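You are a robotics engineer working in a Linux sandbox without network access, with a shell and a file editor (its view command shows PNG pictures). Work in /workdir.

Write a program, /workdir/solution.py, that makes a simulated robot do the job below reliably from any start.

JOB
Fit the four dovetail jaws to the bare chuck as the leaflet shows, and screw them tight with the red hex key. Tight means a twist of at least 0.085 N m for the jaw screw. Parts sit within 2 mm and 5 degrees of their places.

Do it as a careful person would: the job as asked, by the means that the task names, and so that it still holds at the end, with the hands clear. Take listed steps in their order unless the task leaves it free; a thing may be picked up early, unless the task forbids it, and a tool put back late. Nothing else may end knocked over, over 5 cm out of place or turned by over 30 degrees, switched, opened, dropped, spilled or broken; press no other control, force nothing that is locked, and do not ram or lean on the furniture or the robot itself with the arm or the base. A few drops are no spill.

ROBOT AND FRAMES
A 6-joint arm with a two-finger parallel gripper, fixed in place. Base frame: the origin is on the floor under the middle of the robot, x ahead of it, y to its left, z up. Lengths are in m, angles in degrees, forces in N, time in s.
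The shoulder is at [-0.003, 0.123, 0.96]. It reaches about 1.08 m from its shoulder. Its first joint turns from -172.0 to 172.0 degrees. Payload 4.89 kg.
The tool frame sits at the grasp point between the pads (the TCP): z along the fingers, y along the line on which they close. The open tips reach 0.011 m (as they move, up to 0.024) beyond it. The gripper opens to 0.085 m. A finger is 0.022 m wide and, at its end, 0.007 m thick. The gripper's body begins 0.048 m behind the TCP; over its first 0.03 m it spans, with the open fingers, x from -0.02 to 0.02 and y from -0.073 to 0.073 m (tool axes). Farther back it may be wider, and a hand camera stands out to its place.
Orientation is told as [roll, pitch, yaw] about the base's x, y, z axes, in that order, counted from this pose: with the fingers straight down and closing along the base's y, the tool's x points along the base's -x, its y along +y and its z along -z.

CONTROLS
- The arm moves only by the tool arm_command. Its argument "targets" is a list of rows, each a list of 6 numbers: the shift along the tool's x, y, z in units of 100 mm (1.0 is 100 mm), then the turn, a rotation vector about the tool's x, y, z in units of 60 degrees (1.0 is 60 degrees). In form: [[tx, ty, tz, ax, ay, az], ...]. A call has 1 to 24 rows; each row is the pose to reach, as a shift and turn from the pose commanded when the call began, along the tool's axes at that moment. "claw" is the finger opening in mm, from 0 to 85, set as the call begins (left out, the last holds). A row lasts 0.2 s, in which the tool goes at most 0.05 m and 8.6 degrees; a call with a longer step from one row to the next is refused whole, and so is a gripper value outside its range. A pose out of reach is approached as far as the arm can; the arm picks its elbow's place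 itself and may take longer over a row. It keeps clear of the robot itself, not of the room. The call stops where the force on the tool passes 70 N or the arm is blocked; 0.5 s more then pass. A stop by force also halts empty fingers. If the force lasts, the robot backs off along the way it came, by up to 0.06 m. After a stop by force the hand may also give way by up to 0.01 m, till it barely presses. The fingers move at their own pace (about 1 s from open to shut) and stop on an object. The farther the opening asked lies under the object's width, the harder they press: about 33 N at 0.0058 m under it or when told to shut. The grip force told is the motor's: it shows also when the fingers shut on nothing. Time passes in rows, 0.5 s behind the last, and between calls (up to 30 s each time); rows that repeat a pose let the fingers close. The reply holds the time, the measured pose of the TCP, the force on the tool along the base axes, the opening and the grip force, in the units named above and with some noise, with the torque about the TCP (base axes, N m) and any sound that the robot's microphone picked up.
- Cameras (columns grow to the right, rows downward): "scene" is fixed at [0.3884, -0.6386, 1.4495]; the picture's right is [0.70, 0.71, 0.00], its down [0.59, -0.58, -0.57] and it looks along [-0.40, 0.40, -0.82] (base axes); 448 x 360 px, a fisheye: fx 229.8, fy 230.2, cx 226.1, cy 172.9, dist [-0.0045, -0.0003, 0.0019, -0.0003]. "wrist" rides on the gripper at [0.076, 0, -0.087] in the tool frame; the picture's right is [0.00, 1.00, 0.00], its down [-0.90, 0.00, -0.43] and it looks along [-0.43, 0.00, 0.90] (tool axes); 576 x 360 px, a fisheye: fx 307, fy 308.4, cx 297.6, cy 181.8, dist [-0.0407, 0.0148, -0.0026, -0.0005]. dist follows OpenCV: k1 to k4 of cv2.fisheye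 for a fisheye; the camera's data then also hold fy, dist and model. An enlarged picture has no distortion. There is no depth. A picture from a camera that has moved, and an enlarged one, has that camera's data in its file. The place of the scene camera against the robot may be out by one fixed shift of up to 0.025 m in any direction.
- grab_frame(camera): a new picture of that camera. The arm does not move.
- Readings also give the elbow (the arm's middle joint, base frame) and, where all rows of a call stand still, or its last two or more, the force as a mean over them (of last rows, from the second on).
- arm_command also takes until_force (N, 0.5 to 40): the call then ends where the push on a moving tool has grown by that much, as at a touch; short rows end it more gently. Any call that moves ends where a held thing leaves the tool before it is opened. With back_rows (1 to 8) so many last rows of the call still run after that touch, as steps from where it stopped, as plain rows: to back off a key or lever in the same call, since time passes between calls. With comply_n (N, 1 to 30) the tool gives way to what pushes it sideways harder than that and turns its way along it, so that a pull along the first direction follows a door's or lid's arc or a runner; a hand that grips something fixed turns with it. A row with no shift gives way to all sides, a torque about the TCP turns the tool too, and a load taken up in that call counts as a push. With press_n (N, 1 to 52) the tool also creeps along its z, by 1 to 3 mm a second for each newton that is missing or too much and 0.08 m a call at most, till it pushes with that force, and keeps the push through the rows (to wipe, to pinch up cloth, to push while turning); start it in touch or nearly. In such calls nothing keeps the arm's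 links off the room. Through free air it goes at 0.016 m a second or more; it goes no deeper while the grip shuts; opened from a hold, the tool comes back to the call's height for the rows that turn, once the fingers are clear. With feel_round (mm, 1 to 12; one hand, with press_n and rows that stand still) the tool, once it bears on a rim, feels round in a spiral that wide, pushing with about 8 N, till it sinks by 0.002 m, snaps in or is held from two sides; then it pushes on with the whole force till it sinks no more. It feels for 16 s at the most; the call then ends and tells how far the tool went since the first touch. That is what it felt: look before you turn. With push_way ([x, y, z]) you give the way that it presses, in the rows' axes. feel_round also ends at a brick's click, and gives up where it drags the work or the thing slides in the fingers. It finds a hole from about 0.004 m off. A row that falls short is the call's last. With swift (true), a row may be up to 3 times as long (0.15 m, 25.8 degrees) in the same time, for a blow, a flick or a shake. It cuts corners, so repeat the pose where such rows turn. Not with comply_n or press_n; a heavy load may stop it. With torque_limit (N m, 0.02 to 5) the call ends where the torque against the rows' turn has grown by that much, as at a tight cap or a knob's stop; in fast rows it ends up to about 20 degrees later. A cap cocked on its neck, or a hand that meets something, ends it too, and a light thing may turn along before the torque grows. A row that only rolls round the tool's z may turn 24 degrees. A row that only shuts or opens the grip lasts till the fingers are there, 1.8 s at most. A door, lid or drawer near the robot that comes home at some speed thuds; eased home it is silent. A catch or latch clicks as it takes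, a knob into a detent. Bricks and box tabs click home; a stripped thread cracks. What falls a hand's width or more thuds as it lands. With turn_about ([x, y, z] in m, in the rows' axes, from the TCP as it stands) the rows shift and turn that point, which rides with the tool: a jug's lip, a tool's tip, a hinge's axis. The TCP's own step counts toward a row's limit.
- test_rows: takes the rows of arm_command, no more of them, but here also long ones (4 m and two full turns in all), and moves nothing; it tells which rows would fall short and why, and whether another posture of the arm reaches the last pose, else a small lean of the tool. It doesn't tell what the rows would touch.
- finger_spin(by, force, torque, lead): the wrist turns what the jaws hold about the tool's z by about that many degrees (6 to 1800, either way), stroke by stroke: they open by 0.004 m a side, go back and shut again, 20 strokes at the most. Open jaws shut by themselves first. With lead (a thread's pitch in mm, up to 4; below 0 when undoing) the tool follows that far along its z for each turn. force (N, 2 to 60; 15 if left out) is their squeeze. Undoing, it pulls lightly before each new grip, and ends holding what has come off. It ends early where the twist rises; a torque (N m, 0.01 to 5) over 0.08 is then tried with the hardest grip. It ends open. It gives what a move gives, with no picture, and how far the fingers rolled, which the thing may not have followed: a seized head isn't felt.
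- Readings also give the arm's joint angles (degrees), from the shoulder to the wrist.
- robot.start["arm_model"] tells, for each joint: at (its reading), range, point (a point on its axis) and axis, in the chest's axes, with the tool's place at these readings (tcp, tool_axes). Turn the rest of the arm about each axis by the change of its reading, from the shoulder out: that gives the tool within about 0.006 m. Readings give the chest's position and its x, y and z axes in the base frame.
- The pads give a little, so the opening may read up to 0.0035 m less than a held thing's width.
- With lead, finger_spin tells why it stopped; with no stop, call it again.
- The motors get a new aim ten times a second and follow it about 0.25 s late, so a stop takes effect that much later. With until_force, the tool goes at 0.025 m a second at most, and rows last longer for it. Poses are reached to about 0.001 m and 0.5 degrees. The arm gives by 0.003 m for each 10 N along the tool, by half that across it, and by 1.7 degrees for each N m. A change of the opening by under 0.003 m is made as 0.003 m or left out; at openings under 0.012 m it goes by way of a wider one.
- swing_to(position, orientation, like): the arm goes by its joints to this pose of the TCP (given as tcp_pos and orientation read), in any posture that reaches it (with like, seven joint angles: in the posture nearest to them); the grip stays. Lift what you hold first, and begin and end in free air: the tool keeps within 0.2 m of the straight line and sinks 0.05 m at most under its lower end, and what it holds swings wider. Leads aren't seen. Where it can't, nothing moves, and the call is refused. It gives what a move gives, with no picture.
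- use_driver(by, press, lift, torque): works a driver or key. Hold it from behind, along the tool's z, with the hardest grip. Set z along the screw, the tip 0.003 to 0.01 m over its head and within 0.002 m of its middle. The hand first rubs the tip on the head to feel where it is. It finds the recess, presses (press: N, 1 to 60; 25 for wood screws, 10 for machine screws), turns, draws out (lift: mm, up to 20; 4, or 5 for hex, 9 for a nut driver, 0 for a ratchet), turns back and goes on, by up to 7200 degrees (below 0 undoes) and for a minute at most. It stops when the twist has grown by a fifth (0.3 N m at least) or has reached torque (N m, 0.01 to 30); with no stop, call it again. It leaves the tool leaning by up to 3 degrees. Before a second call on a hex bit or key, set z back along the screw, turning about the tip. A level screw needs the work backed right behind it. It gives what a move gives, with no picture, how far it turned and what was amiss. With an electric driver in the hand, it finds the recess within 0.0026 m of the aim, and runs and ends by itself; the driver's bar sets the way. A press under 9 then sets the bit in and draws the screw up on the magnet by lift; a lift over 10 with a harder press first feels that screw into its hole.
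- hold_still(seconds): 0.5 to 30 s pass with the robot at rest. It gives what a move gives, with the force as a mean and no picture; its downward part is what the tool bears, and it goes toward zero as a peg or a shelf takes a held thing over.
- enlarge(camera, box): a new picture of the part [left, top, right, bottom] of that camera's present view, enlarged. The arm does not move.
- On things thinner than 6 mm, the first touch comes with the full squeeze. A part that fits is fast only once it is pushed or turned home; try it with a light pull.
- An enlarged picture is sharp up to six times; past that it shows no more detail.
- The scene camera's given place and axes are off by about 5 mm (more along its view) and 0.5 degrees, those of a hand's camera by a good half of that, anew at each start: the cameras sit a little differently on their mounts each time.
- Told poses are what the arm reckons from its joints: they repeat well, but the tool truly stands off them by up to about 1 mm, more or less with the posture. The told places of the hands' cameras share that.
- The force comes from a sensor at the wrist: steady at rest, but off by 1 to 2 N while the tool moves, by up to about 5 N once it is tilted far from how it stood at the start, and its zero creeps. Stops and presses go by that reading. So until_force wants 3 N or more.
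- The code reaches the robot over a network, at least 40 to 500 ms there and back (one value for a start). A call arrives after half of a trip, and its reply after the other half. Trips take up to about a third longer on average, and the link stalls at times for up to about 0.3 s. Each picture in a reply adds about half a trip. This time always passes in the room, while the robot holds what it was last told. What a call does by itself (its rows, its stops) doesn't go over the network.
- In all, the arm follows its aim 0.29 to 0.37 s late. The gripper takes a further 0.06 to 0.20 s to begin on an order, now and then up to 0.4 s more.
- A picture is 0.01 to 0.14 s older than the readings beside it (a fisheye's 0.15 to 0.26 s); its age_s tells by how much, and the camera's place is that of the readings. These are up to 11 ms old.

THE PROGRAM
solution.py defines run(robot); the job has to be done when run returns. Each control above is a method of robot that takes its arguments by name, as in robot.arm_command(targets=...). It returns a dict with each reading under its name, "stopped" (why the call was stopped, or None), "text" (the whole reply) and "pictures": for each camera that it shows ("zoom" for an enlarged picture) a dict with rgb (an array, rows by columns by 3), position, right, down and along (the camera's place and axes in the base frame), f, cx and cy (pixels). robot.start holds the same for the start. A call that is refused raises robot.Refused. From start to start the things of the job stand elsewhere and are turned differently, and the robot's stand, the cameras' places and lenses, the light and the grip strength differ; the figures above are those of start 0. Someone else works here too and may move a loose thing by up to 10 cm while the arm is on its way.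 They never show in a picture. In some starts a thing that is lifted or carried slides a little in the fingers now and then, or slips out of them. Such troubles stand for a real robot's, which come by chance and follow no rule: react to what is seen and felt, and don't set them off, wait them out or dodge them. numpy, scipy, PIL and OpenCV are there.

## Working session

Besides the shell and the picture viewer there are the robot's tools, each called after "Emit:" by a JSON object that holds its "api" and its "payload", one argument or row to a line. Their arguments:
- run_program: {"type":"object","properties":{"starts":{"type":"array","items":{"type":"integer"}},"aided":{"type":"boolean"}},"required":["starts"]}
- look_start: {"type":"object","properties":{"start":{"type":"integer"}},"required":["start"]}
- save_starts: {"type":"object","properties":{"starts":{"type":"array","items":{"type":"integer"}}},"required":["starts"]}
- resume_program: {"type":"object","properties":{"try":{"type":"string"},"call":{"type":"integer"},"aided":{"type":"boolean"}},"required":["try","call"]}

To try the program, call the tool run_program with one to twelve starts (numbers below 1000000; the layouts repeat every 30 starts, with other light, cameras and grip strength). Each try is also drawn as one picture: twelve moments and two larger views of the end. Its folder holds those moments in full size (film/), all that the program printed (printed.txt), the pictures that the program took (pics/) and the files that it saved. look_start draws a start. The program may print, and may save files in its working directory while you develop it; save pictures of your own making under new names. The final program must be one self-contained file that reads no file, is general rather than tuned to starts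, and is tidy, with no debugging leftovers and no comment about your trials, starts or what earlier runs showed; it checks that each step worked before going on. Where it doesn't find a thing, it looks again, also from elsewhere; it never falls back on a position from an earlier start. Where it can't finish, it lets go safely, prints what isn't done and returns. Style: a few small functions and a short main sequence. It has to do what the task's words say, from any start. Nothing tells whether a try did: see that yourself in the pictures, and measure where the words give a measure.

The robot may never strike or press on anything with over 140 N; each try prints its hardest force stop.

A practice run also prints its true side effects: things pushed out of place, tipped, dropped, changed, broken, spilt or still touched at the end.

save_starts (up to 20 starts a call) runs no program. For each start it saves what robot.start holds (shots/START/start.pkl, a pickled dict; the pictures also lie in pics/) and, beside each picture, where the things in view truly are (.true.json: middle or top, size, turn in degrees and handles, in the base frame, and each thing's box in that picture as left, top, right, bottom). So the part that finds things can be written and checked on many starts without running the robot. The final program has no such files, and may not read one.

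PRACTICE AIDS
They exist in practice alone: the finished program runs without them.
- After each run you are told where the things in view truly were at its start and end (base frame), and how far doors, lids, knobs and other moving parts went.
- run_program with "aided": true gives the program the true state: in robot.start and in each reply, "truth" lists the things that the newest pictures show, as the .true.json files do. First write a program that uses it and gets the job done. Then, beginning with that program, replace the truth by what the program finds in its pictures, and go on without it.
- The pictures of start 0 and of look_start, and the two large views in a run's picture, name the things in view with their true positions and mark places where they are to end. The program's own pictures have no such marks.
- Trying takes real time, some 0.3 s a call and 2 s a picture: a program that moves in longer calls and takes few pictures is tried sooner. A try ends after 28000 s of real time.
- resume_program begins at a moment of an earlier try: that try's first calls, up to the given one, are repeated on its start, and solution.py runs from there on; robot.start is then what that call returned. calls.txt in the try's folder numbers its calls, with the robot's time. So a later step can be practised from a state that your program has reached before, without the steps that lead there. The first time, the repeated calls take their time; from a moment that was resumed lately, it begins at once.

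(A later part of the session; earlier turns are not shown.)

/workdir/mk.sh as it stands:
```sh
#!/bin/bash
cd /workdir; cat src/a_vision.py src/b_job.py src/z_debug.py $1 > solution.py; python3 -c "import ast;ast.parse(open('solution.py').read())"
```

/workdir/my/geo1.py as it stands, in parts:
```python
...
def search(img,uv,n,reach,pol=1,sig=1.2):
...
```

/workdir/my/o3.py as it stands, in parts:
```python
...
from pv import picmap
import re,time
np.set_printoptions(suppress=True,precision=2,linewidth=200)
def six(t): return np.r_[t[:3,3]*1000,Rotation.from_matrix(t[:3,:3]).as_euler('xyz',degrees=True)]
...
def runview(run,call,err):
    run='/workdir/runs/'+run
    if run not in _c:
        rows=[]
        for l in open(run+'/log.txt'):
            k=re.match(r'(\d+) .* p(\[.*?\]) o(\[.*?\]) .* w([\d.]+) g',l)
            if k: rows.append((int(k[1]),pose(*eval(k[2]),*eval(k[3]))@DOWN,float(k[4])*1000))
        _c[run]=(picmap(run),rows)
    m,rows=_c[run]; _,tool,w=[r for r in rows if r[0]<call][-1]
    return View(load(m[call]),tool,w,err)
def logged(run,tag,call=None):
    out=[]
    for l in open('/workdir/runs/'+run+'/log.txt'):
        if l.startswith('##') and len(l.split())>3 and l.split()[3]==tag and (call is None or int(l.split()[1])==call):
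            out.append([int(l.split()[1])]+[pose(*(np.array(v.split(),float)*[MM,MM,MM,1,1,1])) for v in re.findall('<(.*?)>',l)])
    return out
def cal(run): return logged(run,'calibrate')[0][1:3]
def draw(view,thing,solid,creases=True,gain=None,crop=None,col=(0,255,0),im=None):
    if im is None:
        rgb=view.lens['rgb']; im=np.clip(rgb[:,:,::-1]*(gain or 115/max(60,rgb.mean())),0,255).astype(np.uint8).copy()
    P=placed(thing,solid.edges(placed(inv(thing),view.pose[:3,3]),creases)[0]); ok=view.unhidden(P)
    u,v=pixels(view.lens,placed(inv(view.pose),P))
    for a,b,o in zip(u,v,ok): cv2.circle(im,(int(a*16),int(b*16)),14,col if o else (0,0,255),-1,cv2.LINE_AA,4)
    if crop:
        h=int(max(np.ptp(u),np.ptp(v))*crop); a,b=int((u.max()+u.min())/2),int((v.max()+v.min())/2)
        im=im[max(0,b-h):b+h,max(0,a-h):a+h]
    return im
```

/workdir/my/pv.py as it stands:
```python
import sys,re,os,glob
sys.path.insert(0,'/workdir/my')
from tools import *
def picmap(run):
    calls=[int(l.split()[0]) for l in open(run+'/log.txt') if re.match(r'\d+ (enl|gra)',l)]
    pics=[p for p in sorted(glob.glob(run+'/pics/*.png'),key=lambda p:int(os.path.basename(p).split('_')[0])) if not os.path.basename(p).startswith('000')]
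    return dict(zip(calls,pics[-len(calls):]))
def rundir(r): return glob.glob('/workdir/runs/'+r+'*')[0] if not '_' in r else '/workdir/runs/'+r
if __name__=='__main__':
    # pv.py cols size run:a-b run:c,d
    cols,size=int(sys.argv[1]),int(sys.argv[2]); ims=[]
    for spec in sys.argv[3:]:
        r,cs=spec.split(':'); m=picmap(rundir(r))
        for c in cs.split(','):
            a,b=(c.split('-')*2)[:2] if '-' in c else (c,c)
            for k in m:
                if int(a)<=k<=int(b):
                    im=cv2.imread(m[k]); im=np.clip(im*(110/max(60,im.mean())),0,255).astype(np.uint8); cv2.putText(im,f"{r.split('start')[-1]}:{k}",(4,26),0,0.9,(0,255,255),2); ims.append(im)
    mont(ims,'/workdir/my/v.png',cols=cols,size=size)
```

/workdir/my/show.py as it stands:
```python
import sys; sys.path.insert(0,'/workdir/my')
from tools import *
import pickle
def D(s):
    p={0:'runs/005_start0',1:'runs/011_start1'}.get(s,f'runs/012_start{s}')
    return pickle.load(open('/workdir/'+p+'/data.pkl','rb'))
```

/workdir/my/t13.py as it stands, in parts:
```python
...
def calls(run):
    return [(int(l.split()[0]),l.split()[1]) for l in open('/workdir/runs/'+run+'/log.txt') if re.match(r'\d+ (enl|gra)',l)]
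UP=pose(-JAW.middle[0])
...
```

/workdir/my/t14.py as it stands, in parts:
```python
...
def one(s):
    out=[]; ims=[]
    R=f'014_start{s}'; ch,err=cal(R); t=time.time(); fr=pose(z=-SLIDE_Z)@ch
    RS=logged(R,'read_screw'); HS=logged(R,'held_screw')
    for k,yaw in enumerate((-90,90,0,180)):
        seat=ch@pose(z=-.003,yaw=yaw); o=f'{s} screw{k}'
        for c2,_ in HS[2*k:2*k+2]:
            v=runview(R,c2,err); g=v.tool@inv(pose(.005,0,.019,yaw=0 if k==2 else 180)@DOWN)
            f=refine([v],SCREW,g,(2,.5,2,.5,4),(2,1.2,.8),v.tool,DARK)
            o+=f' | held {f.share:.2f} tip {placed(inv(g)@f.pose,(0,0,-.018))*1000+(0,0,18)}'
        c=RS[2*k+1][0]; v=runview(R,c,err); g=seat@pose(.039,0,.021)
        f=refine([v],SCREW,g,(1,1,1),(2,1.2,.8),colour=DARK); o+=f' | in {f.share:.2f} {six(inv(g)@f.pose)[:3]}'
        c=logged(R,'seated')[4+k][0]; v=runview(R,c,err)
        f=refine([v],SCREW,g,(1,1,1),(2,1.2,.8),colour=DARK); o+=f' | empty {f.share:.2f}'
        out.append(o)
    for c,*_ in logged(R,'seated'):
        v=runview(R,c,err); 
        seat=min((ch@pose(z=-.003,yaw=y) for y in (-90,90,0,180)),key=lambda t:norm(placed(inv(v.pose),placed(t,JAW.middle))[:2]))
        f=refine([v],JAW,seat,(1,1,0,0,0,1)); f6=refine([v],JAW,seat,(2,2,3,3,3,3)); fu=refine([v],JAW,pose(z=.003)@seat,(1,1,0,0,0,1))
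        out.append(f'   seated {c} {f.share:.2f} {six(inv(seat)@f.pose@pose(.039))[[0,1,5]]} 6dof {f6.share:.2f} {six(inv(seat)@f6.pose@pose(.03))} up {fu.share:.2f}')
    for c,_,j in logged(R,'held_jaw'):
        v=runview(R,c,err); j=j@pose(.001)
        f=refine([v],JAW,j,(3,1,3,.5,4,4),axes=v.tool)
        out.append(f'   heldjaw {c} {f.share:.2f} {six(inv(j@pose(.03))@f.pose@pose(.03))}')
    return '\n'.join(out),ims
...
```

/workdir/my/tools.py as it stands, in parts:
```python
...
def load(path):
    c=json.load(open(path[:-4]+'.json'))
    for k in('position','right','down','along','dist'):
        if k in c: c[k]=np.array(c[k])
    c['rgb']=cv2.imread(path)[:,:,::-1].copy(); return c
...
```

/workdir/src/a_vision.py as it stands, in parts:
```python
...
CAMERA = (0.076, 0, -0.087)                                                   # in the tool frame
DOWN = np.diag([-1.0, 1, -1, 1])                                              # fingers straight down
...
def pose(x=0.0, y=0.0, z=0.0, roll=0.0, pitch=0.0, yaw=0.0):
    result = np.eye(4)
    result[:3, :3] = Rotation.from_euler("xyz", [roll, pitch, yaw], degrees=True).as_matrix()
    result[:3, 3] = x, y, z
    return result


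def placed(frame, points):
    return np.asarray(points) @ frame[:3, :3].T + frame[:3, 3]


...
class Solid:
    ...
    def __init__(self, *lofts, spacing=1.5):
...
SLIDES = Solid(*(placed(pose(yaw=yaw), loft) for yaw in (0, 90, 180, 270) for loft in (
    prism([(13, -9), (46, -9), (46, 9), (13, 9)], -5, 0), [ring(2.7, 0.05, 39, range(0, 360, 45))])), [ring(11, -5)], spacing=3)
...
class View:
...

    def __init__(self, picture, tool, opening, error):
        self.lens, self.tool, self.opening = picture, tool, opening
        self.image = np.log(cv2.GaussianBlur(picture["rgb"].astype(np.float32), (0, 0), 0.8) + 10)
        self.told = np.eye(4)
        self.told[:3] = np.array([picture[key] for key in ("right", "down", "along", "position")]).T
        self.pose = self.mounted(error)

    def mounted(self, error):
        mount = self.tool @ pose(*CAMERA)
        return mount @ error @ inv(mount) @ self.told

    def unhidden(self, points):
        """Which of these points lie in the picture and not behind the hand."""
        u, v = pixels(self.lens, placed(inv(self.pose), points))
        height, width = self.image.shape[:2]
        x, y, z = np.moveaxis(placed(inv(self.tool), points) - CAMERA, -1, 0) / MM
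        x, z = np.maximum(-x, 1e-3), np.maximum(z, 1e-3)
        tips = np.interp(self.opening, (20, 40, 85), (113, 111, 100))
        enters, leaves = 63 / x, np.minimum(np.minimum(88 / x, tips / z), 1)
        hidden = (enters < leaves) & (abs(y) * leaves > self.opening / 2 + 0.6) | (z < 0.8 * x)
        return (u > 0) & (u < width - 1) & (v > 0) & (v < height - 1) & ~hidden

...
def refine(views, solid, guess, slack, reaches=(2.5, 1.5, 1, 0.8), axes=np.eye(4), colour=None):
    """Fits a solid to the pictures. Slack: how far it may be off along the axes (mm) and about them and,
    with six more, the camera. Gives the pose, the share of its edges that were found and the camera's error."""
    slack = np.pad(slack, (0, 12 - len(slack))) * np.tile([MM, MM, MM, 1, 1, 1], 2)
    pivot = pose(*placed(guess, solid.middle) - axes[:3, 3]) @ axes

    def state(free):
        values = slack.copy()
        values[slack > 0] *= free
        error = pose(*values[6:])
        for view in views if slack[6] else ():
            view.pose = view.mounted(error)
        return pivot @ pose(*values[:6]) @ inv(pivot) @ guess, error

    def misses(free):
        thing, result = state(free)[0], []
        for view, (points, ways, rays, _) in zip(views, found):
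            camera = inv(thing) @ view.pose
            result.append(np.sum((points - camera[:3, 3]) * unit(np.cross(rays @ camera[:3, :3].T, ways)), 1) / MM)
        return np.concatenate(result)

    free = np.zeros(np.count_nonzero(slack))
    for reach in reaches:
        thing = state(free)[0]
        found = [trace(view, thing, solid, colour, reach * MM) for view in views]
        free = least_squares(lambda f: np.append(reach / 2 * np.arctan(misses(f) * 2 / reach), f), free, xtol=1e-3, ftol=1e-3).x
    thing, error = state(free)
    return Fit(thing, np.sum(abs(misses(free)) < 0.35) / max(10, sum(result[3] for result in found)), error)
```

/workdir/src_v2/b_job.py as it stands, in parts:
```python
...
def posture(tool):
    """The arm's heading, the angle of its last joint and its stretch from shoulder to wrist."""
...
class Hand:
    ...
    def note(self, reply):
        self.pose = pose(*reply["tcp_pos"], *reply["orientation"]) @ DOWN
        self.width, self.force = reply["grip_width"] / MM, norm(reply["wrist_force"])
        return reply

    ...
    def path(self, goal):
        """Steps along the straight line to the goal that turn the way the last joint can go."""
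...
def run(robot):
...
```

```bash
cd /workdir/my && cat > t15.py <<'E'
from o3 import *
for s in (0,3,5,7,13):
    R=f'014_start{s}'; ch,err=cal(R)
    cs=[int(l.split()[0]) for l in open('/workdir/runs/'+R+'/log.txt') if re.match(r'\d+ (enl|gra)',l)][1:]
    P=np.array([placed(inv(v.tool),v.told[:3,3])*1000 for v in (runview(R,c,err) for c in cs)])
    print(s,np.median(P,0),P.std(0),abs(P-np.median(P,0)).max(0))
    if s==3:
        for c,*_ in logged(R,'held_screw'): print('   ',c,P[cs.index(c)]-np.median(P,0))
import json
for s in (0,3,7,11,17):
    d=pickle.load(open(f'/workdir/shots/{s}/start.pkl','rb')); T=pose(*d['tcp_pos'],*d['orientation'])@DOWN; w=d['pictures']['wrist']
    print(s,placed(inv(T),w['position'])*1000,np.array(w['along'])@T[:3,:3],w['f'],w['cx'],w['cy'],list(w))
E
python3 t15.py
```

```text
0 [ 75.7    0.38 -87.73] [0.52 0.44 0.16] [1.59 1.2  0.49]
3 [ 76.17  -0.69 -87.53] [0.46 0.35 0.19] [1.14 1.09 0.57]
    218 [0.12 0.15 0.17]
    222 [ 0.79  0.33 -0.06]
    247 [ 0.4  -0.13  0.14]
    251 [-0.81  0.84  0.13]
    275 [-0.05 -0.25  0.3 ]
    279 [ 0.13 -0.23 -0.26]
    303 [ 0.08 -0.08  0.23]
    308 [-0.1   0.06  0.15]
5 [ 75.44   0.2  -87.9 ] [0.52 0.61 0.17] [1.45 1.39 0.37]
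7 [ 76.42   0.31 -87.44] [0.44 0.36 0.17] [1.09 0.8  0.43]
13 [ 75.78  -0.18 -87.51] [0.41 0.51 0.16] [1.36 1.22 0.46]
0 [ 75.4    0.37 -87.5 ] [-0.43  0.    0.9 ] 307.0 297.6 181.8 ['position', 'right', 'down', 'along', 'f', 'cx', 'cy', 'fy', 'dist', 'model', 'age_s', 'rgb']
3 [ 76.    -0.61 -87.8 ] [-0.43  0.    0.9 ] 307.0 297.6 181.8 ['position', 'right', 'down', 'along', 'f', 'cx', 'cy', 'fy', 'dist', 'model', 'age_s', 'rgb']
7 [ 77.1   0.4 -87.6] [-0.43 -0.    0.9 ] 307.0 297.6 181.8 ['position', 'right', 'down', 'along', 'f', 'cx', 'cy', 'fy', 'dist', 'model', 'age_s', 'rgb']
11 [ 76.05   0.7  -88.03] [-0.43  0.    0.9 ] 307.0 297.6 181.8 ['position', 'right', 'down', 'along', 'f', 'cx', 'cy', 'fy', 'dist', 'model', 'age_s', 'rgb']
17 [ 75.5   0.  -87.7] [-0.43  0.    0.9 ] 307.0 297.6 181.8 ['position', 'right', 'down', 'along', 'f', 'cx', 'cy', 'fy', 'dist', 'model', 'age_s', 'rgb']
```

```bash
cd /workdir/my && cat > t15.py <<'E'
from o3 import *
for s in (5,):
    R=f'014_start{s}'; ch,err=cal(R)
    L={int(l.split()[0]):l for l in open('/workdir/runs/'+R+'/log.txt') if l[0].isdigit()}
    cs=[int(l.split()[0]) for l in open('/workdir/runs/'+R+'/log.txt') if re.match(r'\d+ (enl|gra)',l)][1:]
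    vs=[runview(R,c,err) for c in cs]
    P=np.array([placed(inv(v.tool),v.told[:3,3])*1000 for v in vs]); m=np.median(P,0)
    for c,v,p in list(zip(cs,vs,P))[:42]:
        prev=L[c-1].split(' t')[0][-28:]
        print(c,prev[-24:].ljust(24),six(v.tool@DOWN).round(0),'tool',p-m,'base',v.tool[:3,:3]@(p-m))
E
python3 t15.py
```

```text
3 9, 0.361, 0.753] y-119.0 [ 555.  238. 1150.   -0.    0.    0.] tool [-0.18  0.04 -0.07] base [0.18 0.04 0.07]
5 4 arm {'n': 8}           [741. 286. 968.  -0.   0.  -0.] tool [ 0.07 -0.36 -0.04] base [-0.07 -0.36  0.04]
7 6 arm {'n': 5}           [741. 164. 967.   0.  -0.   1.] tool [-0.34  0.06 -0.26] base [0.34 0.06 0.26]
9 8 arm {'n': 4}           [780. 226. 878.   0.  -0.   1.] tool [-0.14  0.01 -0.16] base [0.14 0.01 0.16]
11 10 arm {'n': 13}         [780. 225. 878.   0.   0. -89.] tool [0.95 0.96 0.  ] base [ 0.95  0.97 -0.  ]
14 13 arm {'n': 4}          [781. 226. 878.   0.  -0.  91.] tool [ 0.63 -1.13  0.07] base [ 1.14 -0.62 -0.07]
17 16 arm {'n': 13}         [ 779.  255. 1100.   -0.    0.    0.] tool [-0.24  0.   -0.1 ] base [0.24 0.   0.1 ]
18 9, 0.361, 0.753] y-119.0 [ 779.  255. 1100.   -0.    0.    0.] tool [-0.24 -0.1   0.  ] base [ 0.24 -0.1   0.  ]
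19 9, 0.361, 0.753] y-119.0 [ 779.  255. 1100.   -0.    0.    0.] tool [-0.24 -0.1  -0.1 ] base [ 0.24 -0.1   0.1 ]
20 9, 0.361, 0.753] y-119.0 [ 779.  255. 1100.   -0.    0.    0.] tool [-0.24 -0.1   0.  ] base [ 0.24 -0.1   0.  ]
21 9, 0.361, 0.753] y-119.0 [ 779.  255. 1100.   -0.    0.    0.] tool [-0.24 -0.1  -0.1 ] base [ 0.24 -0.1   0.1 ]
22 9, 0.361, 0.753] y-119.0 [ 779.  255. 1100.   -0.    0.    0.] tool [-0.24 -0.1   0.  ] base [ 0.24 -0.1   0.  ]
24 23 arm {'n': 6}          [ 602.  254. 1099.    0.   -0.    0.] tool [-0.39 -0.05  0.07] base [ 0.39 -0.05 -0.07]
25 9, 0.361, 0.753] y-119.0 [ 602.  254. 1099.    0.   -0.    0.] tool [-0.59 -0.05  0.07] base [ 0.59 -0.05 -0.07]
26 9, 0.361, 0.753] y-119.0 [ 602.  254. 1099.    0.   -0.    0.] tool [-0.59 -0.05  0.07] base [ 0.59 -0.05 -0.07]
30 29 arm {'n': 2}          [633.  94. 889.  -0.   0. -41.] tool [0.22 0.52 0.2 ] base [ 0.17  0.54 -0.2 ]
38 37 arm {'n': 6}          [633.  93. 878.   0.  -0. -41.] tool [0.31 0.37 0.24] base [ 0.01  0.49 -0.24]
42 41 arm {'n': 2}          [781. 200. 895.   0.   0.   3.] tool [-0.16  0.14  0.3 ] base [ 0.16  0.15 -0.3 ]
51 50 arm {'n': 5}          [780. 201. 916.   0.  -0.   2.] tool [-0.39  0.21  0.34] base [ 0.38  0.22 -0.34]
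55 54 arm {'n': 2}          [578. 316. 889.  -0.   0. -75.] tool [ 0.99  0.82 -0.23] base [0.53 1.17 0.24]
61 60 arm {'n': 6}          [578. 315. 879.   0.  -0. -74.] tool [0.99 0.86 0.2 ] base [ 0.56  1.19 -0.21]
65 64 arm {'n': 2}          [778. 248. 894.   0.  -0.   1.] tool [-0.47  0.   -0.09] base [0.47 0.01 0.09]
77 76 arm {'n': 5}          [778. 247. 914.   1.  -1.   3.] tool [-0.25 -0.04  0.16] base [ 0.26 -0.02 -0.16]
81 80 arm {'n': 2}          [785. 369. 889.   0.  -0. -30.] tool [0.16 0.74 0.24] base [ 0.23  0.73 -0.24]
87 86 arm {'n': 6}          [785. 370. 879.   0.   0. -29.] tool [-0.15  0.27  0.17] base [ 0.26  0.17 -0.16]
91 90 arm {'n': 2}          [806. 225. 894.  -0.   0.  93.] tool [ 0.81 -1.35 -0.03] base [ 1.38 -0.74  0.04]
103 102 arm {'n': 5}         [804. 225. 917.  -2.  -0.  93.] tool [ 0.74 -1.37  0.16] base [ 1.42 -0.67 -0.13]
108 107 arm {'n': 2}         [861. 365. 889.   0.   0.  88.] tool [ 0.78 -1.22 -0.23] base [ 1.19 -0.82  0.24]
116 115 arm {'n': 6}         [861. 364. 879.   0.  -0.  88.] tool [ 0.79 -1.39 -0.  ] base [ 1.37 -0.83 -0.01]
122 121 arm {'n': 2}         [758. 225. 895.   0.   0. -89.] tool [0.56 0.69 0.2 ] base [ 0.68  0.57 -0.2 ]
131 130 arm {'n': 5}         [757. 229. 916.  -2.   1. -89.] tool [ 0.97  0.97 -0.  ] base [ 0.94  0.99 -0.02]
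134 arm {'claw': 85, 'n': 1} [ 781.  254. 1100.    0.   -0.    0.] tool [-0.24  0.1   0.34] base [ 0.24  0.11 -0.34]
135 .813, 0.225, 0.829] y0.0 [ 781.  254. 1100.    0.   -0.    0.] tool [-0.24  0.1   0.34] base [ 0.24  0.11 -0.34]
137 rm {'claw': 50, 'n': 13} [781. 181. 914.   0.   0.  90.] tool [ 0.77 -1.19 -0.24] base [ 1.19 -0.77  0.24]
141 140 arm {'n': 3}         [705.  40. 862.   0.   0.  -6.] tool [ 0.   -0.06 -0.17] base [-0.01 -0.06  0.17]
149 148 arm {'n': 3}         [705.  38. 827.  -0.   0.  -6.] tool [-0.27 -0.01 -0.  ] base [ 0.27 -0.03  0.  ]
153 152 arm {'n': 2}         [781. 181. 890.  -0.   1.  90.] tool [ 0.79 -0.99  0.1 ] base [ 1.   -0.78 -0.08]
155 154 arm {'n': 2}         [781. 181. 866.  -0.   0.  90.] tool [ 0.92 -0.93 -0.16] base [ 0.94 -0.91  0.17]
159 158 arm {'n': 3}         [780. 181. 885.  -0.  -0.  90.] tool [ 0.67 -0.93 -0.3 ] base [ 0.94 -0.66  0.3 ]
163 arm {'claw': 50, 'n': 4} [781. 269. 914.  -0.  -0. -90.] tool [0.61 0.88 0.1 ] base [ 0.88  0.6  -0.11]
167 166 arm {'n': 3}         [750.  36. 862.  -0.   0.  -6.] tool [ 0.13 -0.23 -0.07] base [-0.15 -0.21  0.07]
175 174 arm {'n': 3}         [751.  34. 827.   0.   0.  -6.] tool [-0.07  0.07  0.06] base [ 0.07  0.06 -0.06]
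```

```bash
cd /workdir && python3 - <<'E'
p='src/a_vision.py'; s=open(p).read()
old=s[s.index("    def __init__(self, picture, tool, opening, error):"):s.index("    def unhidden")]
new='''    def __init__(self, picture, tool, opening, error):
        self.lens, self.tool, self.opening = picture, tool, opening
        self.image = np.log(cv2.GaussianBlur(picture["rgb"].astype(np.float32), (0, 0), 0.8) + 10)
        self.mount(error)

    def mount(self, error):
        self.pose = self.tool @ pose(*CAMERA) @ error
        self.pose[:3, :3] = self.pose[:3, :3] @ self.tool[:3, :3].T @ np.transpose([self.lens[key] for key in ("right", "down", "along")])

'''
s=s.replace(old,new).replace("view.pose = view.mounted(error)","view.mount(error)")
open(p,'w').write(s)
p='my/o3.py'; s=open(p).read()
s=s.replace("def cal(run): return logged(run,'calibrate')[0][1:3]",'''def cal(run):
    c,ch,err=logged(run,'calibrate')[0][:3]
    if int(run[:3])>17: return ch,err
    f=f'/workdir/runs/{run}/cal.pkl'
    if not os.path.exists(f):
        C=[int(l.split()[0]) for l in open('/workdir/runs/'+run+'/log.txt') if re.match(r'\\d+ (enl|gra)',l)]
        r=refine([runview(run,k,np.eye(4)) for k in C if k<=c][-5:],SLIDES,ch,(5,5,0,0,0,3,3,3,4,.4,.4,.4),(9,6,4,2.5,1.5,1,.8))
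        print('cal',run,r.share,six(inv(ch)@r.pose),six(r.camera_error))
        pickle.dump((r.pose,r.camera_error),open(f,'wb'))
    return pickle.load(open(f,'rb'))''').replace("import re,time","import re,time,os")
open(p,'w').write(s)
E
cd my; export OMP_NUM_THREADS=1 OPENBLAS_NUM_THREADS=1; python3 t14.py | grep -E "cal|screw" | cut -c1-100; python3 -c "
from o3 import *
for s in (1,2): cal(f'014_start{s}')"
```

```text
cal 014_start0 0.78 [-0.74 -0.22  0.    0.    0.   -0.05] [-3.01  0.47  2.1  -0.3   0.21 -0.01]
cal 014_start5 0.74364896073903 [-1.   -0.19  0.    0.    0.   -0.25] [ 0.59  0.86 -0.12  0.09 -0.14
cal 014_start9 0.7615384615384615 [0.23 0.57 0.   0.   0.   0.  ] [-1.2   1.43  1.76 -0.24 -0.06  0.
0 screw0 | held 0.89 tip [ 0.14  0.2  -0.33] | held 0.73 tip [ 0.3   0.21 -0.26] | in 0.66 [0.08 0.1
0 screw1 | held 0.88 tip [ 0.84  0.2  -0.62] | held 0.71 tip [ 1.09  0.13 -0.07] | in 0.65 [ 0.45  0
0 screw2 | held 0.84 tip [ 0.28 -0.18  0.08] | held 0.86 tip [ 0.29 -0.33  0.12] | in 0.58 [ 0.15 -0
0 screw3 | held 0.86 tip [-0.08  0.27 -0.09] | held 0.85 tip [ 0.01  0.15 -0.21] | in 0.70 [-0.03  0
3 screw0 | held 0.94 tip [ 0.2   0.03 -0.1 ] | held 0.85 tip [ 0.39  0.05 -0.13] | in 0.71 [-0.07 -0
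3 screw1 | held 0.92 tip [ 0.13 -0.05 -0.09] | held 0.78 tip [-0.09 -0.06 -1.11] | in 0.62 [ 0.32  0
3 screw2 | held 0.94 tip [ 0.22  0.16 -0.01] | held 0.95 tip [0.35 0.12 0.06] | in 0.58 [ 0.1  -0.42
3 screw3 | held 0.92 tip [-0.72 -0.21  0.22] | held 0.83 tip [-0.69 -0.07 -0.13] | in 0.70 [-0.03  0
5 screw0 | held 0.89 tip [ 0.34 -0.1  -0.04] | held 0.80 tip [ 0.35  0.18 -0.36] | in 0.67 [0.11 0.2
5 screw1 | held 0.79 tip [0.22 0.06 0.05] | held 0.62 tip [ 0.03  0.   -0.74] | in 0.66 [ 0.58  0.06
5 screw2 | held 0.69 tip [-0.61  0.16 -0.2 ] | held 0.79 tip [-0.64  0.19 -0.15] | in 0.61 [0.36 0.0
5 screw3 | held 0.94 tip [ 0.25 -0.2  -0.22] | held 0.94 tip [ 0.47 -0.19 -0.41] | in 0.70 [0.06 0.1
7 screw0 | held 0.79 tip [ 0.1   0.08 -0.27] | held 0.82 tip [ 0.3   0.13 -0.41] | in 0.70 [0.01 0.0
7 screw1 | held 0.80 tip [-0.4   0.12  0.1 ] | held 0.59 tip [ 0.09 -0.1  -0.62] | in 0.69 [ 0.55 -0
7 screw2 | held 0.85 tip [ 0.57 -0.18  0.35] | held 0.86 tip [ 0.57 -0.12  0.35] | in 0.58 [0.11 0.2
7 screw3 | held 0.53 tip [-0.77  0.3   0.41] | held 0.47 tip [-0.69  0.28  0.15] | in 0.70 [0.04 0.1
9 screw0 | held 0.71 tip [-0.56  0.02 -0.13] | held 0.70 tip [-0.47  0.08 -0.15] | in 0.67 [-0.   -0
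9 screw1 | held 0.71 tip [-0.31 -0.01 -0.26] | held 0.67 tip [ 0.14 -0.16 -0.75] | in 0.67 [ 0.22 -0
9 screw2 | held 0.72 tip [-0.17  0.07 -0.33] | held 0.73 tip [ 0.15  0.1  -0.32] | in 0.58 [ 0.04 -0
9 screw3 | held 0.71 tip [-0.12  0.07 -0.39] | held 0.58 tip [ 0.88  0.   -0.16] | in 0.67 [ 0.18 -0
13 screw0 | held 0.97 tip [-0.12 -0.13  0.13] | held 0.85 tip [-0.51 -0.26  0.04] | in 0.75 [ 0.17 -
13 screw1 | held 0.95 tip [ 0.42 -0.05 -0.35] | held 0.67 tip [ 0.2   0.17 -0.7 ] | in 0.70 [ 0.61 -
13 screw2 | held 0.95 tip [-0.35 -0.08 -0.28] | held 0.98 tip [-0.16 -0.03 -0.34] | in 0.61 [-0.16  
13 screw3 | held 0.94 tip [ 0.17 -0.13 -0.21] | held 0.89 tip [ 0.18 -0.07 -0.46] | in 0.78 [ 0.31  
cal 014_start1 0.8089368258859785 [-0.88  0.3   0.    0.    0.    0.01] [ 2.49 -0.6  -1.07 -0.35 -0.52  0.12]
cal 014_start2 0.7444187836797537 [-0.83  0.21  0.    0.    0.   -0.01] [ 1.73 -2.44 -2.96 -0.16 -0.11  0.11]
```

```bash
cd /workdir && grep -E "^[0-9]+ use|^## " runs/015_start0/log.txt | cut -c1-420 | sed 's/ j6 [-0-9.]*//' | head -48; python3 - <<'E'
import json,glob
for f in glob.glob('/workdir/shots/0/pics/*wrist.true.json')[:1]:
    d=json.load(open(f))
    for t in (d if isinstance(d,list) else d['things']): print({k:v for k,v in t.items() if k not in('box',)})
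E
```

```text
## 0 t0 key plan (0.312 1.709 1.709 3.105 3.105 4.501 4.502 5.897 5.898 0.288 1.684 1.684 3.080 3.080 4.476 4.477 5.872 5.873) (-9.213 86.257 0.658)
## 4 t434 read_key 0.944 <818.4 11.8 850.0 0.0 0.0 84.1>
## 12 t446 rack hole 0.909 <0.2 0.0 -80.0 0.0 0.0 -84.1>
## 15 t451 tip 0.942 1.000 (-0.651 0.462 98.000)
## 22 t464 head touch 836.200
25 use {'by': 2000, 'press': 10, 'lift': 5, 'torque': 0.15} t520.4 p[0.7792, 0.136, 0.9381] o[0.4, 0.0, -131.9] F[0.6, 0.2, -0.4] T[-0.02, 0.09, -0.02] w0.0156 g32.6 !! turned: 522.0
## 30 t526 tip 0.935 1.000 (0.382 0.705 98.000)
## 37 t539 head touch 834.400
40 use {'by': 2000, 'press': 10, 'lift': 5, 'torque': 0.15} t595.7 p[0.7794, 0.1354, 0.9317] o[0.3, -0.3, -139.7] F[0.4, 0.1, -1.0] T[0.0, 0.05, -0.03] w0.0156 g32.7 !! turned: 633.0
## 45 t601 tip 0.937 1.000 (1.175 0.300 98.000)
## 52 t615 head touch 830.400
55 use {'by': 2000, 'press': 10, 'lift': 5, 'torque': 0.15} t649.2 p[0.7802, 0.1356, 0.9236] o[0.0, -1.2, 20.7] F[0.5, -0.1, 1.0] T[0.0, 0.04, -0.27] w0.0156 g33.0 !! turned: 124.0 | stopped: the twist has grown
## 60 t654 tip 0.947 1.000 (-0.755 -0.026 98.000)
## 68 t668 key touch <-0.6 0.4 2.6 0.0 0.3 -0.1>
## 69 t675 key felt <-2.3 0.1 28.6 0.9 -0.1 0.4>
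## 71 t678 key plan (0.311 1.707 1.708 3.103 3.104 4.500 4.500 5.896 5.897 0.289 1.685 1.685 3.081 3.082 4.477 4.478 5.873 5.874) (-9.207 86.650 0.658)
## 75 t682 read_key 0.967 <821.6 9.7 850.0 0.0 0.0 83.6>
## 83 t694 rack hole 0.906 <1.9 1.2 -80.0 0.0 0.0 -83.6>
## 86 t699 tip 0.939 1.000 (1.680 -0.200 98.000)
## 93 t712 head touch 836.300
96 use {'by': 2000, 'press': 5, 'lift': 5, 'torque': 0.15} t769.8 p[0.78, 0.2143, 0.9368] o[0.3, -1.3, -125.2] F[0.8, -0.3, -0.4] T[0.05, 0.12, -0.03] w0.0156 g33.0 !! turned: 522.0
## 101 t775 tip 0.940 1.000 (2.113 0.720 98.000)
## 108 t788 head touch 834.200
111 use {'by': 2000, 'press': 5, 'lift': 5, 'torque': 0.15} t852.7 p[0.7791, 0.2129, 0.932] o[-0.3, -0.8, 0.5] F[1.1, 0.0, 0.8] T[0.0, 0.14, -0.01] w0.0156 g32.9 !! mean force: [0.27, -0.34, 2.6] | turned: 0.0 | stopped: the bit has found no recess
## 116 t858 tip 0.939 1.000 (1.079 0.235 98.000)
## 124 t871 key touch <-0.1 -0.2 0.8 0.0 -0.1 0.3>
## 125 t890 key felt <0.7 -0.4 27.0 -0.2 -0.4 1.0>
## 127 t894 key plan (0.310 1.706 1.706 3.102 3.102 4.498 4.499 5.894 5.895 0.290 1.686 1.687 3.083 3.083 4.479 4.479 5.875 5.876) (-9.329 87.072 0.662)
## 131 t898 read_key 1.000 <822.0 11.6 850.0 0.0 0.0 82.4>
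## 139 t911 rack hole 0.903 <-0.9 1.1 -80.0 0.0 0.0 -82.4>
## 142 t916 tip 0.761 0.824 (-1.242 -0.025 98.000)
## 149 t930 head touch 836.400
152 use {'by': 2000, 'press': 15, 'lift': 5, 'torque': 0.15} t994.7 p[0.8142, 0.1732, 0.9345] o[-0.5, 0.2, -23.0] F[1.6, -0.6, 0.5] T[0.08, 0.15, -0.01] w0.0156 g32.7 !! mean force: [0.17, -0.32, 3.54] | turned: 0.0 | stopped: the bit has found no recess
## 157 t1000 tip 0.802 1.000 (-2.278 0.502 98.000)
## 163 t1012 key touch <-0.9 1.1 25.6 0.4 -0.0 -0.1>
## 165 t1015 key plan (0.305 1.702 1.702 3.098 3.098 4.494 4.494 5.890 5.891 0.295 1.691 1.691 3.087 3.087 4.483 4.484 5.879 5.880) (-9.181 88.379 0.662)
## 169 t1019 read_key 0.933 <823.4 9.6 850.0 0.0 0.0 82.5>
## 174 t1027 rack hole 0.909 <1.4 0.7 -80.0 0.0 0.0 -82.5>
## 177 t1032 tip 0.947 1.000 (1.212 -0.286 98.000)
## 184 t1044 head touch 835.300
187 use {'by': 2000, 'press': 3, 'lift': 5, 'torque': 0.15} t1108.7 p[0.7411, 0.1744, 0.9343] o[0.0, -1.1, -133.0] F[0.4, -0.5, -0.9] T[0.06, 0.04, -0.01] w0.0156 g33.2 !! turned: 370.0
## 192 t1114 tip 0.945 1.000 (2.463 0.481 98.000)
## 199 t1127 head touch 834.400
202 use {'by': 2000, 'press': 3, 'lift': 5, 'torque': 0.15} t1190.5 p[0.7402, 0.1744, 0.9324] o[0.3, -1.0, -139.0] F[0.4, -0.2, -0.4] T[0.01, 0.07, -0.02] w0.0156 g32.6 !! turned: 320.0
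## 207 t1196 tip 0.940 1.000 (2.826 0.665 98.000)
## 214 t1209 head touch 833.100
217 use {'by': 2000, 'press': 3, 'lift': 5, 'torque': 0.15} t1274.0 p[0.7418, 0.1744, 0.933] o[0.1, -1.5, -139.6] F[0.4, -0.1, -0.9] T[0.03, 0.03, -0.04] w0.0156 g32.6 !! turned: 101.0
## 222 t1279 tip 0.944 1.000 (2.973 0.688 98.000)
{'name': 'dovetail jaw', 'centre': [0.9, 0.194, 0.753], 'size': [0.035, 0.064, 0.027], 'yaw': 128.0, 'tilt': 0, 'foot_top_z': [0.74, 0.767]}
{'name': 'dovetail jaw', 'centre': [0.606, 0.268, 0.753], 'size': [0.035, 0.064, 0.027], 'yaw': -4.0, 'tilt': 0, 'foot_top_z': [0.74, 0.767]}
{'name': 'dovetail jaw', 'centre': [0.816, 0.346, 0.753], 'size': [0.035, 0.064, 0.027], 'yaw': -83.0, 'tilt': 0, 'foot_top_z': [0.74, 0.767]}
{'name': 'dovetail jaw', 'centre': [0.723, 0.309, 0.753], 'size': [0.035, 0.064, 0.027], 'yaw': -171.0, 'tilt': 0, 'foot_top_z': [0.74, 0.767]}
{'name': 'jaw screw', 'centre': [0.626, 0.031, 0.774], 'size': [0.01, 0.01, 0.018], 'yaw': 174.0, 'tilt': 0, 'foot_top_z': [0.765, 0.783]}
```

```bash
cd /workdir/my && cat > t16.py <<'E'
from o3 import *
import json
exec(open('/workdir/src/b_job.py').read().split('def posture')[1].split('def raised')[0].join(['def posture','']))
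for s in range(20):
    T=[]
    for f in glob.glob(f'/workdir/shots/{s}/pics/*.true.json'):
        d=json.load(open(f)); T+=d if isinstance(d,list) else d['things']
    print(s,sorted({(t['name'][:9],*t['centre'][:2]) for t in T if 'centre' in t and 'dove' not in t['name']})[:7])
for r in sorted(glob.glob('/workdir/runs/01[24]_*')):
    try: txt=open(r+'/log.txt').read()
    except: continue
    k=re.search(r'key (\[.*?\]) y',txt); ra=re.search(r'rack (\[.*?\]) y([-\d.]+)',txt)
    if k:
        x,y,_=eval(k[1]); print(r[-11:],x,y,[round(posture(pose(x,y,z)@DOWN)[2],3) for z in (.836,.89,.946)],ra and ra.groups())
E
python3 t16.py | cut -c1-210; grep -h -o "{[^{]*rack[^}]*}" -r ../runs/014_start3/pics/*.json ../runs/012_start3/pics/*.json 2>/dev/null| head -3;  grep -il rack -r ../runs/012_start3 ../runs/014_start3 | head
```

```text
0 [('jaw screw', 0.626, 0.031)]
1 [('jaw screw', 0.606, -0.068)]
2 [('jaw screw', 0.605, -0.095), ('jaw screw', 0.651, -0.099), ('jaw screw', 0.697, -0.103), ('jaw screw', 0.743, -0.107)]
3 [('address l', 0.9, -0.25), ('cherry eg', 0.755, -0.2), ('miniature', 0.67, -0.2), ('postal ca', 0.691, -0.45), ('postal ca', 0.695, -0.42), ('postal ca', 0.78, -0.42), ('purplehea', 0.67, -0.285)]
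4 [('cherry eg', 0.705, -0.2), ('jaw screw', 0.597, -0.08), ('jaw screw', 0.643, -0.073), ('jaw screw', 0.688, -0.066), ('jaw screw', 0.734, -0.059), ('miniature', 0.62, -0.2), ('red hex k', 0.787, -0.051)]
5 [('cherry eg', 0.705, -0.05), ('miniature', 0.62, -0.05), ('screw rac', 0.801, 0.029)]
6 [('jaw screw', 0.629, 0.07), ('jaw screw', 0.675, 0.064), ('jaw screw', 0.72, 0.058)]
7 [('miniature', 0.58, 0.368)]
8 []
9 [('address l', 0.8, -0.15), ('cherry eg', 0.655, -0.1), ('miniature', 0.57, -0.1), ('purplehea', 0.57, -0.185), ('red hex k', 0.815, 0.072), ('screw rac', 0.721, 0.039), ('walnut na', 0.655, -0.185)]
10 [('address l', 0.85, -0.3), ('cherry eg', 0.705, -0.25), ('jaw screw', 0.742, -0.157), ('jaw screw', 0.867, -0.099), ('label fee', 0.876, -0.3), ('miniature', 0.62, -0.25), ('postal ca', 0.645, -0.47)]
11 []
12 [('address l', 0.75, -0.2), ('cherry eg', 0.605, -0.15), ('jaw screw', 0.551, -0.051), ('label fee', 0.776, -0.2), ('miniature', 0.52, -0.15), ('postal ca', 0.541, -0.4), ('postal ca', 0.545, -0.37)]
13 []
14 [('address l', 0.7, -0.2), ('cherry eg', 0.555, -0.15), ('jaw screw', 0.481, -0.046), ('jaw screw', 0.526, -0.035), ('miniature', 0.47, -0.15), ('postal ca', 0.491, -0.4), ('postal ca', 0.495, -0.37)]
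15 [('address l', 0.7, -0.25), ('cherry eg', 0.555, -0.2), ('jaw screw', 0.556, -0.121), ('label fee', 0.726, -0.25), ('miniature', 0.47, -0.2), ('purplehea', 0.47, -0.285), ('red hex k', 0.748, -0.109)]
16 [('cherry eg', 0.64, 0.286), ('jaw screw', 0.506, 0.323), ('jaw screw', 0.541, 0.353), ('jaw screw', 0.576, 0.382), ('jaw screw', 0.612, 0.412), ('miniature', 0.58, 0.226), ('postal ca', 0.753, 0.089)]
17 [('cherry eg', 0.705, -0.15), ('miniature', 0.62, -0.15), ('screw rac', 0.821, -0.027)]
18 [('screw rac', 0.649, 0.049)]
19 [('address l', 0.75, -0.25), ('cherry eg', 0.605, -0.2), ('jaw screw', 0.567, -0.041), ('jaw screw', 0.612, -0.051), ('label fee', 0.776, -0.25), ('miniature', 0.52, -0.2), ('purplehea', 0.52, -0.285)]
/014_start0 0.817 0.012 [np.float64(0.656), np.float64(0.668), np.float64(0.684)] ('[0.718, 0.022, 0.758]', '-96.0')
/014_start1 0.797 -0.046 [np.float64(0.637), np.float64(0.65), np.float64(0.667)] ('[0.697, -0.057, 0.758]', '-84.0')
014_start13 0.862 0.054 [np.float64(0.703), np.float64(0.714), np.float64(0.729)] ('[0.765, 0.027, 0.758]', '-74.0')
/014_start2 0.797 -0.111 [np.float64(0.644), np.float64(0.656), np.float64(0.673)] ('[0.697, -0.103, 0.758]', '-95.0')
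/014_start3 0.99 -0.033 [np.float64(0.829), np.float64(0.839), np.float64(0.852)] ('[0.893, -0.053, 0.758]', '-78.0')
/014_start5 0.9 0.019 [np.float64(0.739), np.float64(0.75), np.float64(0.764)] ('[0.801, 0.029, 0.758]', '-95.0')
/014_start7 0.636 0.592 [np.float64(0.725), np.float64(0.736), np.float64(0.751)] ('[0.572, 0.515, 0.758]', '-40.0')
/014_start9 0.815 0.072 [np.float64(0.657), np.float64(0.669), np.float64(0.686)] ('[0.721, 0.039, 0.758]', '-71.0')
../runs/012_start3/solution.py
../runs/012_start3/data.pkl
../runs/014_start3/log.txt
../runs/014_start3/solution.py
```

```bash
cd /workdir && python3 - <<'E'
import json,glob
seen=set()
for s in (3,5,9,10,17):
  for f in glob.glob(f'/workdir/shots/{s}/pics/*.true.json'):
    d=json.load(open(f))
    for t in (d if isinstance(d,list) else d['things']):
        if t['name'] not in seen or 'rack' in t['name']:
            seen.add(t['name']); print(s,{k:v for k,v in t.items() if k not in('box',)})
E
grep -E "calibrate|limits" runs/014_start{3,5,9}/log.txt | cut -c1-150 | head -8
```

```text
3 {'name': 'dovetail jaw', 'centre': [0.685, -0.046, 0.753], 'size': [0.035, 0.064, 0.027], 'yaw': 101.0, 'tilt': 0, 'foot_top_z': [0.74, 0.767]}
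3 {'name': 'purpleheart ring box', 'centre': [0.67, -0.285, 0.76], 'size': [0.046, 0.046, 0.041], 'yaw': -90.0, 'tilt': 0, 'foot_top_z': [0.74, 0.781]}
3 {'name': 'miniature volcano bowl', 'centre': [0.67, -0.2, 0.751], 'size': [0.055, 0.041, 0.021], 'yaw': -70.0, 'tilt': 0, 'foot_top_z': [0.74, 0.761]}
3 {'name': 'cherry egg cup', 'centre': [0.755, -0.2, 0.76], 'size': [0.045, 0.044, 0.04], 'yaw': -90.0, 'tilt': 0, 'foot_top_z': [0.74, 0.78]}
3 {'name': 'walnut napkin ring', 'centre': [0.755, -0.285, 0.756], 'size': [0.048, 0.048, 0.032], 'yaw': -90.0, 'tilt': 0, 'foot_top_z': [0.74, 0.772]}
3 {'name': 'postal carton left bottom flap', 'centre': [0.695, -0.42, 0.748], 'handles': [[0.665, -0.444, 0.749]], 'moves': 'turns', 'axis': [0.0, -1.0, 0.03], 'pivot': [0.733, -0.42, 0.748], 'now': 0.0, 'shut_open': [90.0, 0.0]}
3 {'name': 'postal carton front bottom flap', 'centre': [0.691, -0.45, 0.742], 'handles': [[0.661, -0.416, 0.742]], 'moves': 'turns', 'axis': [0.0, 1.0, 0.0], 'pivot': [0.729, -0.45, 0.742], 'now': 0.0, 'shut_open': [90.0, 0.0]}
3 {'name': 'address label', 'centre': [0.9, -0.25, 0.815], 'size': [0.076, 0.114, 0.0], 'yaw': -90.0, 'tilt': 0, 'foot_top_z': [0.814, 0.816]}
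3 {'name': 'postal carton left wall', 'centre': [0.78, -0.42, 0.748], 'moves': 'turns', 'axis': [-1.0, 0.0, 0.0], 'pivot': [0.78, -0.495, 0.749], 'now': 2.0, 'shut_open': [90.0, 0.0]}
5 {'name': 'screw rack', 'centre': [0.801, 0.029, 0.758], 'size': [0.06, 0.24, 0.037], 'yaw': -95.0, 'tilt': 0, 'foot_top_z': [0.74, 0.777]}
5 {'name': 'screw rack', 'centre': [0.801, 0.029, 0.758], 'size': [0.06, 0.24, 0.037], 'yaw': -95.0, 'tilt': 0, 'foot_top_z': [0.74, 0.777]}
9 {'name': 'red hex key', 'centre': [0.815, 0.072, 0.797], 'size': [0.072, 0.016, 0.106], 'yaw': -71.0, 'tilt': 0, 'foot_top_z': [0.744, 0.85]}
9 {'name': 'screw rack', 'centre': [0.721, 0.039, 0.758], 'size': [0.06, 0.24, 0.037], 'yaw': -71.0, 'tilt': 0, 'foot_top_z': [0.74, 0.777]}
9 {'name': 'screw rack', 'centre': [0.721, 0.039, 0.758], 'size': [0.06, 0.24, 0.037], 'yaw': -71.0, 'tilt': 0, 'foot_top_z': [0.74, 0.777]}
10 {'name': 'jaw screw', 'centre': [0.742, -0.157, 0.774], 'size': [0.01, 0.01, 0.018], 'yaw': -155.0, 'tilt': 0, 'foot_top_z': [0.765, 0.783]}
10 {'name': 'screw rack', 'centre': [0.826, -0.118, 0.758], 'size': [0.06, 0.24, 0.037], 'yaw': -65.0, 'tilt': 0, 'foot_top_z': [0.74, 0.777]}
10 {'name': 'label feeder', 'centre': [0.876, -0.3, 0.777], 'size': [0.12, 0.118, 0.075], 'yaw': -90.0, 'tilt': 0, 'foot_top_z': [0.74, 0.815]}
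10 {'name': 'screw rack', 'centre': [0.826, -0.118, 0.758], 'size': [0.06, 0.24, 0.037], 'yaw': -65.0, 'tilt': 0, 'foot_top_z': [0.74, 0.777]}
17 {'name': 'screw rack', 'centre': [0.821, -0.027, 0.758], 'size': [0.06, 0.24, 0.037], 'yaw': -96.0, 'tilt': 0, 'foot_top_z': [0.74, 0.777]}
17 {'name': 'screw rack', 'centre': [0.821, -0.027, 0.758], 'size': [0.06, 0.24, 0.037], 'yaw': -96.0, 'tilt': 0, 'foot_top_z': [0.74, 0.777]}
runs/014_start3/log.txt:## 16 t25 calibrate 0.783 <830.3 75.1 818.0 0.0 0.0 0.1> <-2.1 3.6 7.8 -0.0 0.1 0.1>
runs/014_start3/log.txt:## 19 t30 limits 0.264 (0.000 0.204)
runs/014_start3/log.txt:## 44 t61 limits 0.264 (0.000 0.204)
runs/014_start3/log.txt:## 164 t229 limits 0.264 (0.000 0.204)
runs/014_start3/log.txt:## 201 t289 limits 0.264 (0.000 0.204)
runs/014_start5/log.txt:## 14 t21 calibrate 0.794 <781.0 224.7 818.0 0.0 0.0 -0.0> <0.1 0.5 1.3 0.1 -0.2 -0.0>
runs/014_start5/log.txt:## 17 t26 limits 0.264 (0.000 0.240)
runs/014_start5/log.txt:## 134 t229 limits 0.264 (0.000 0.240)
```

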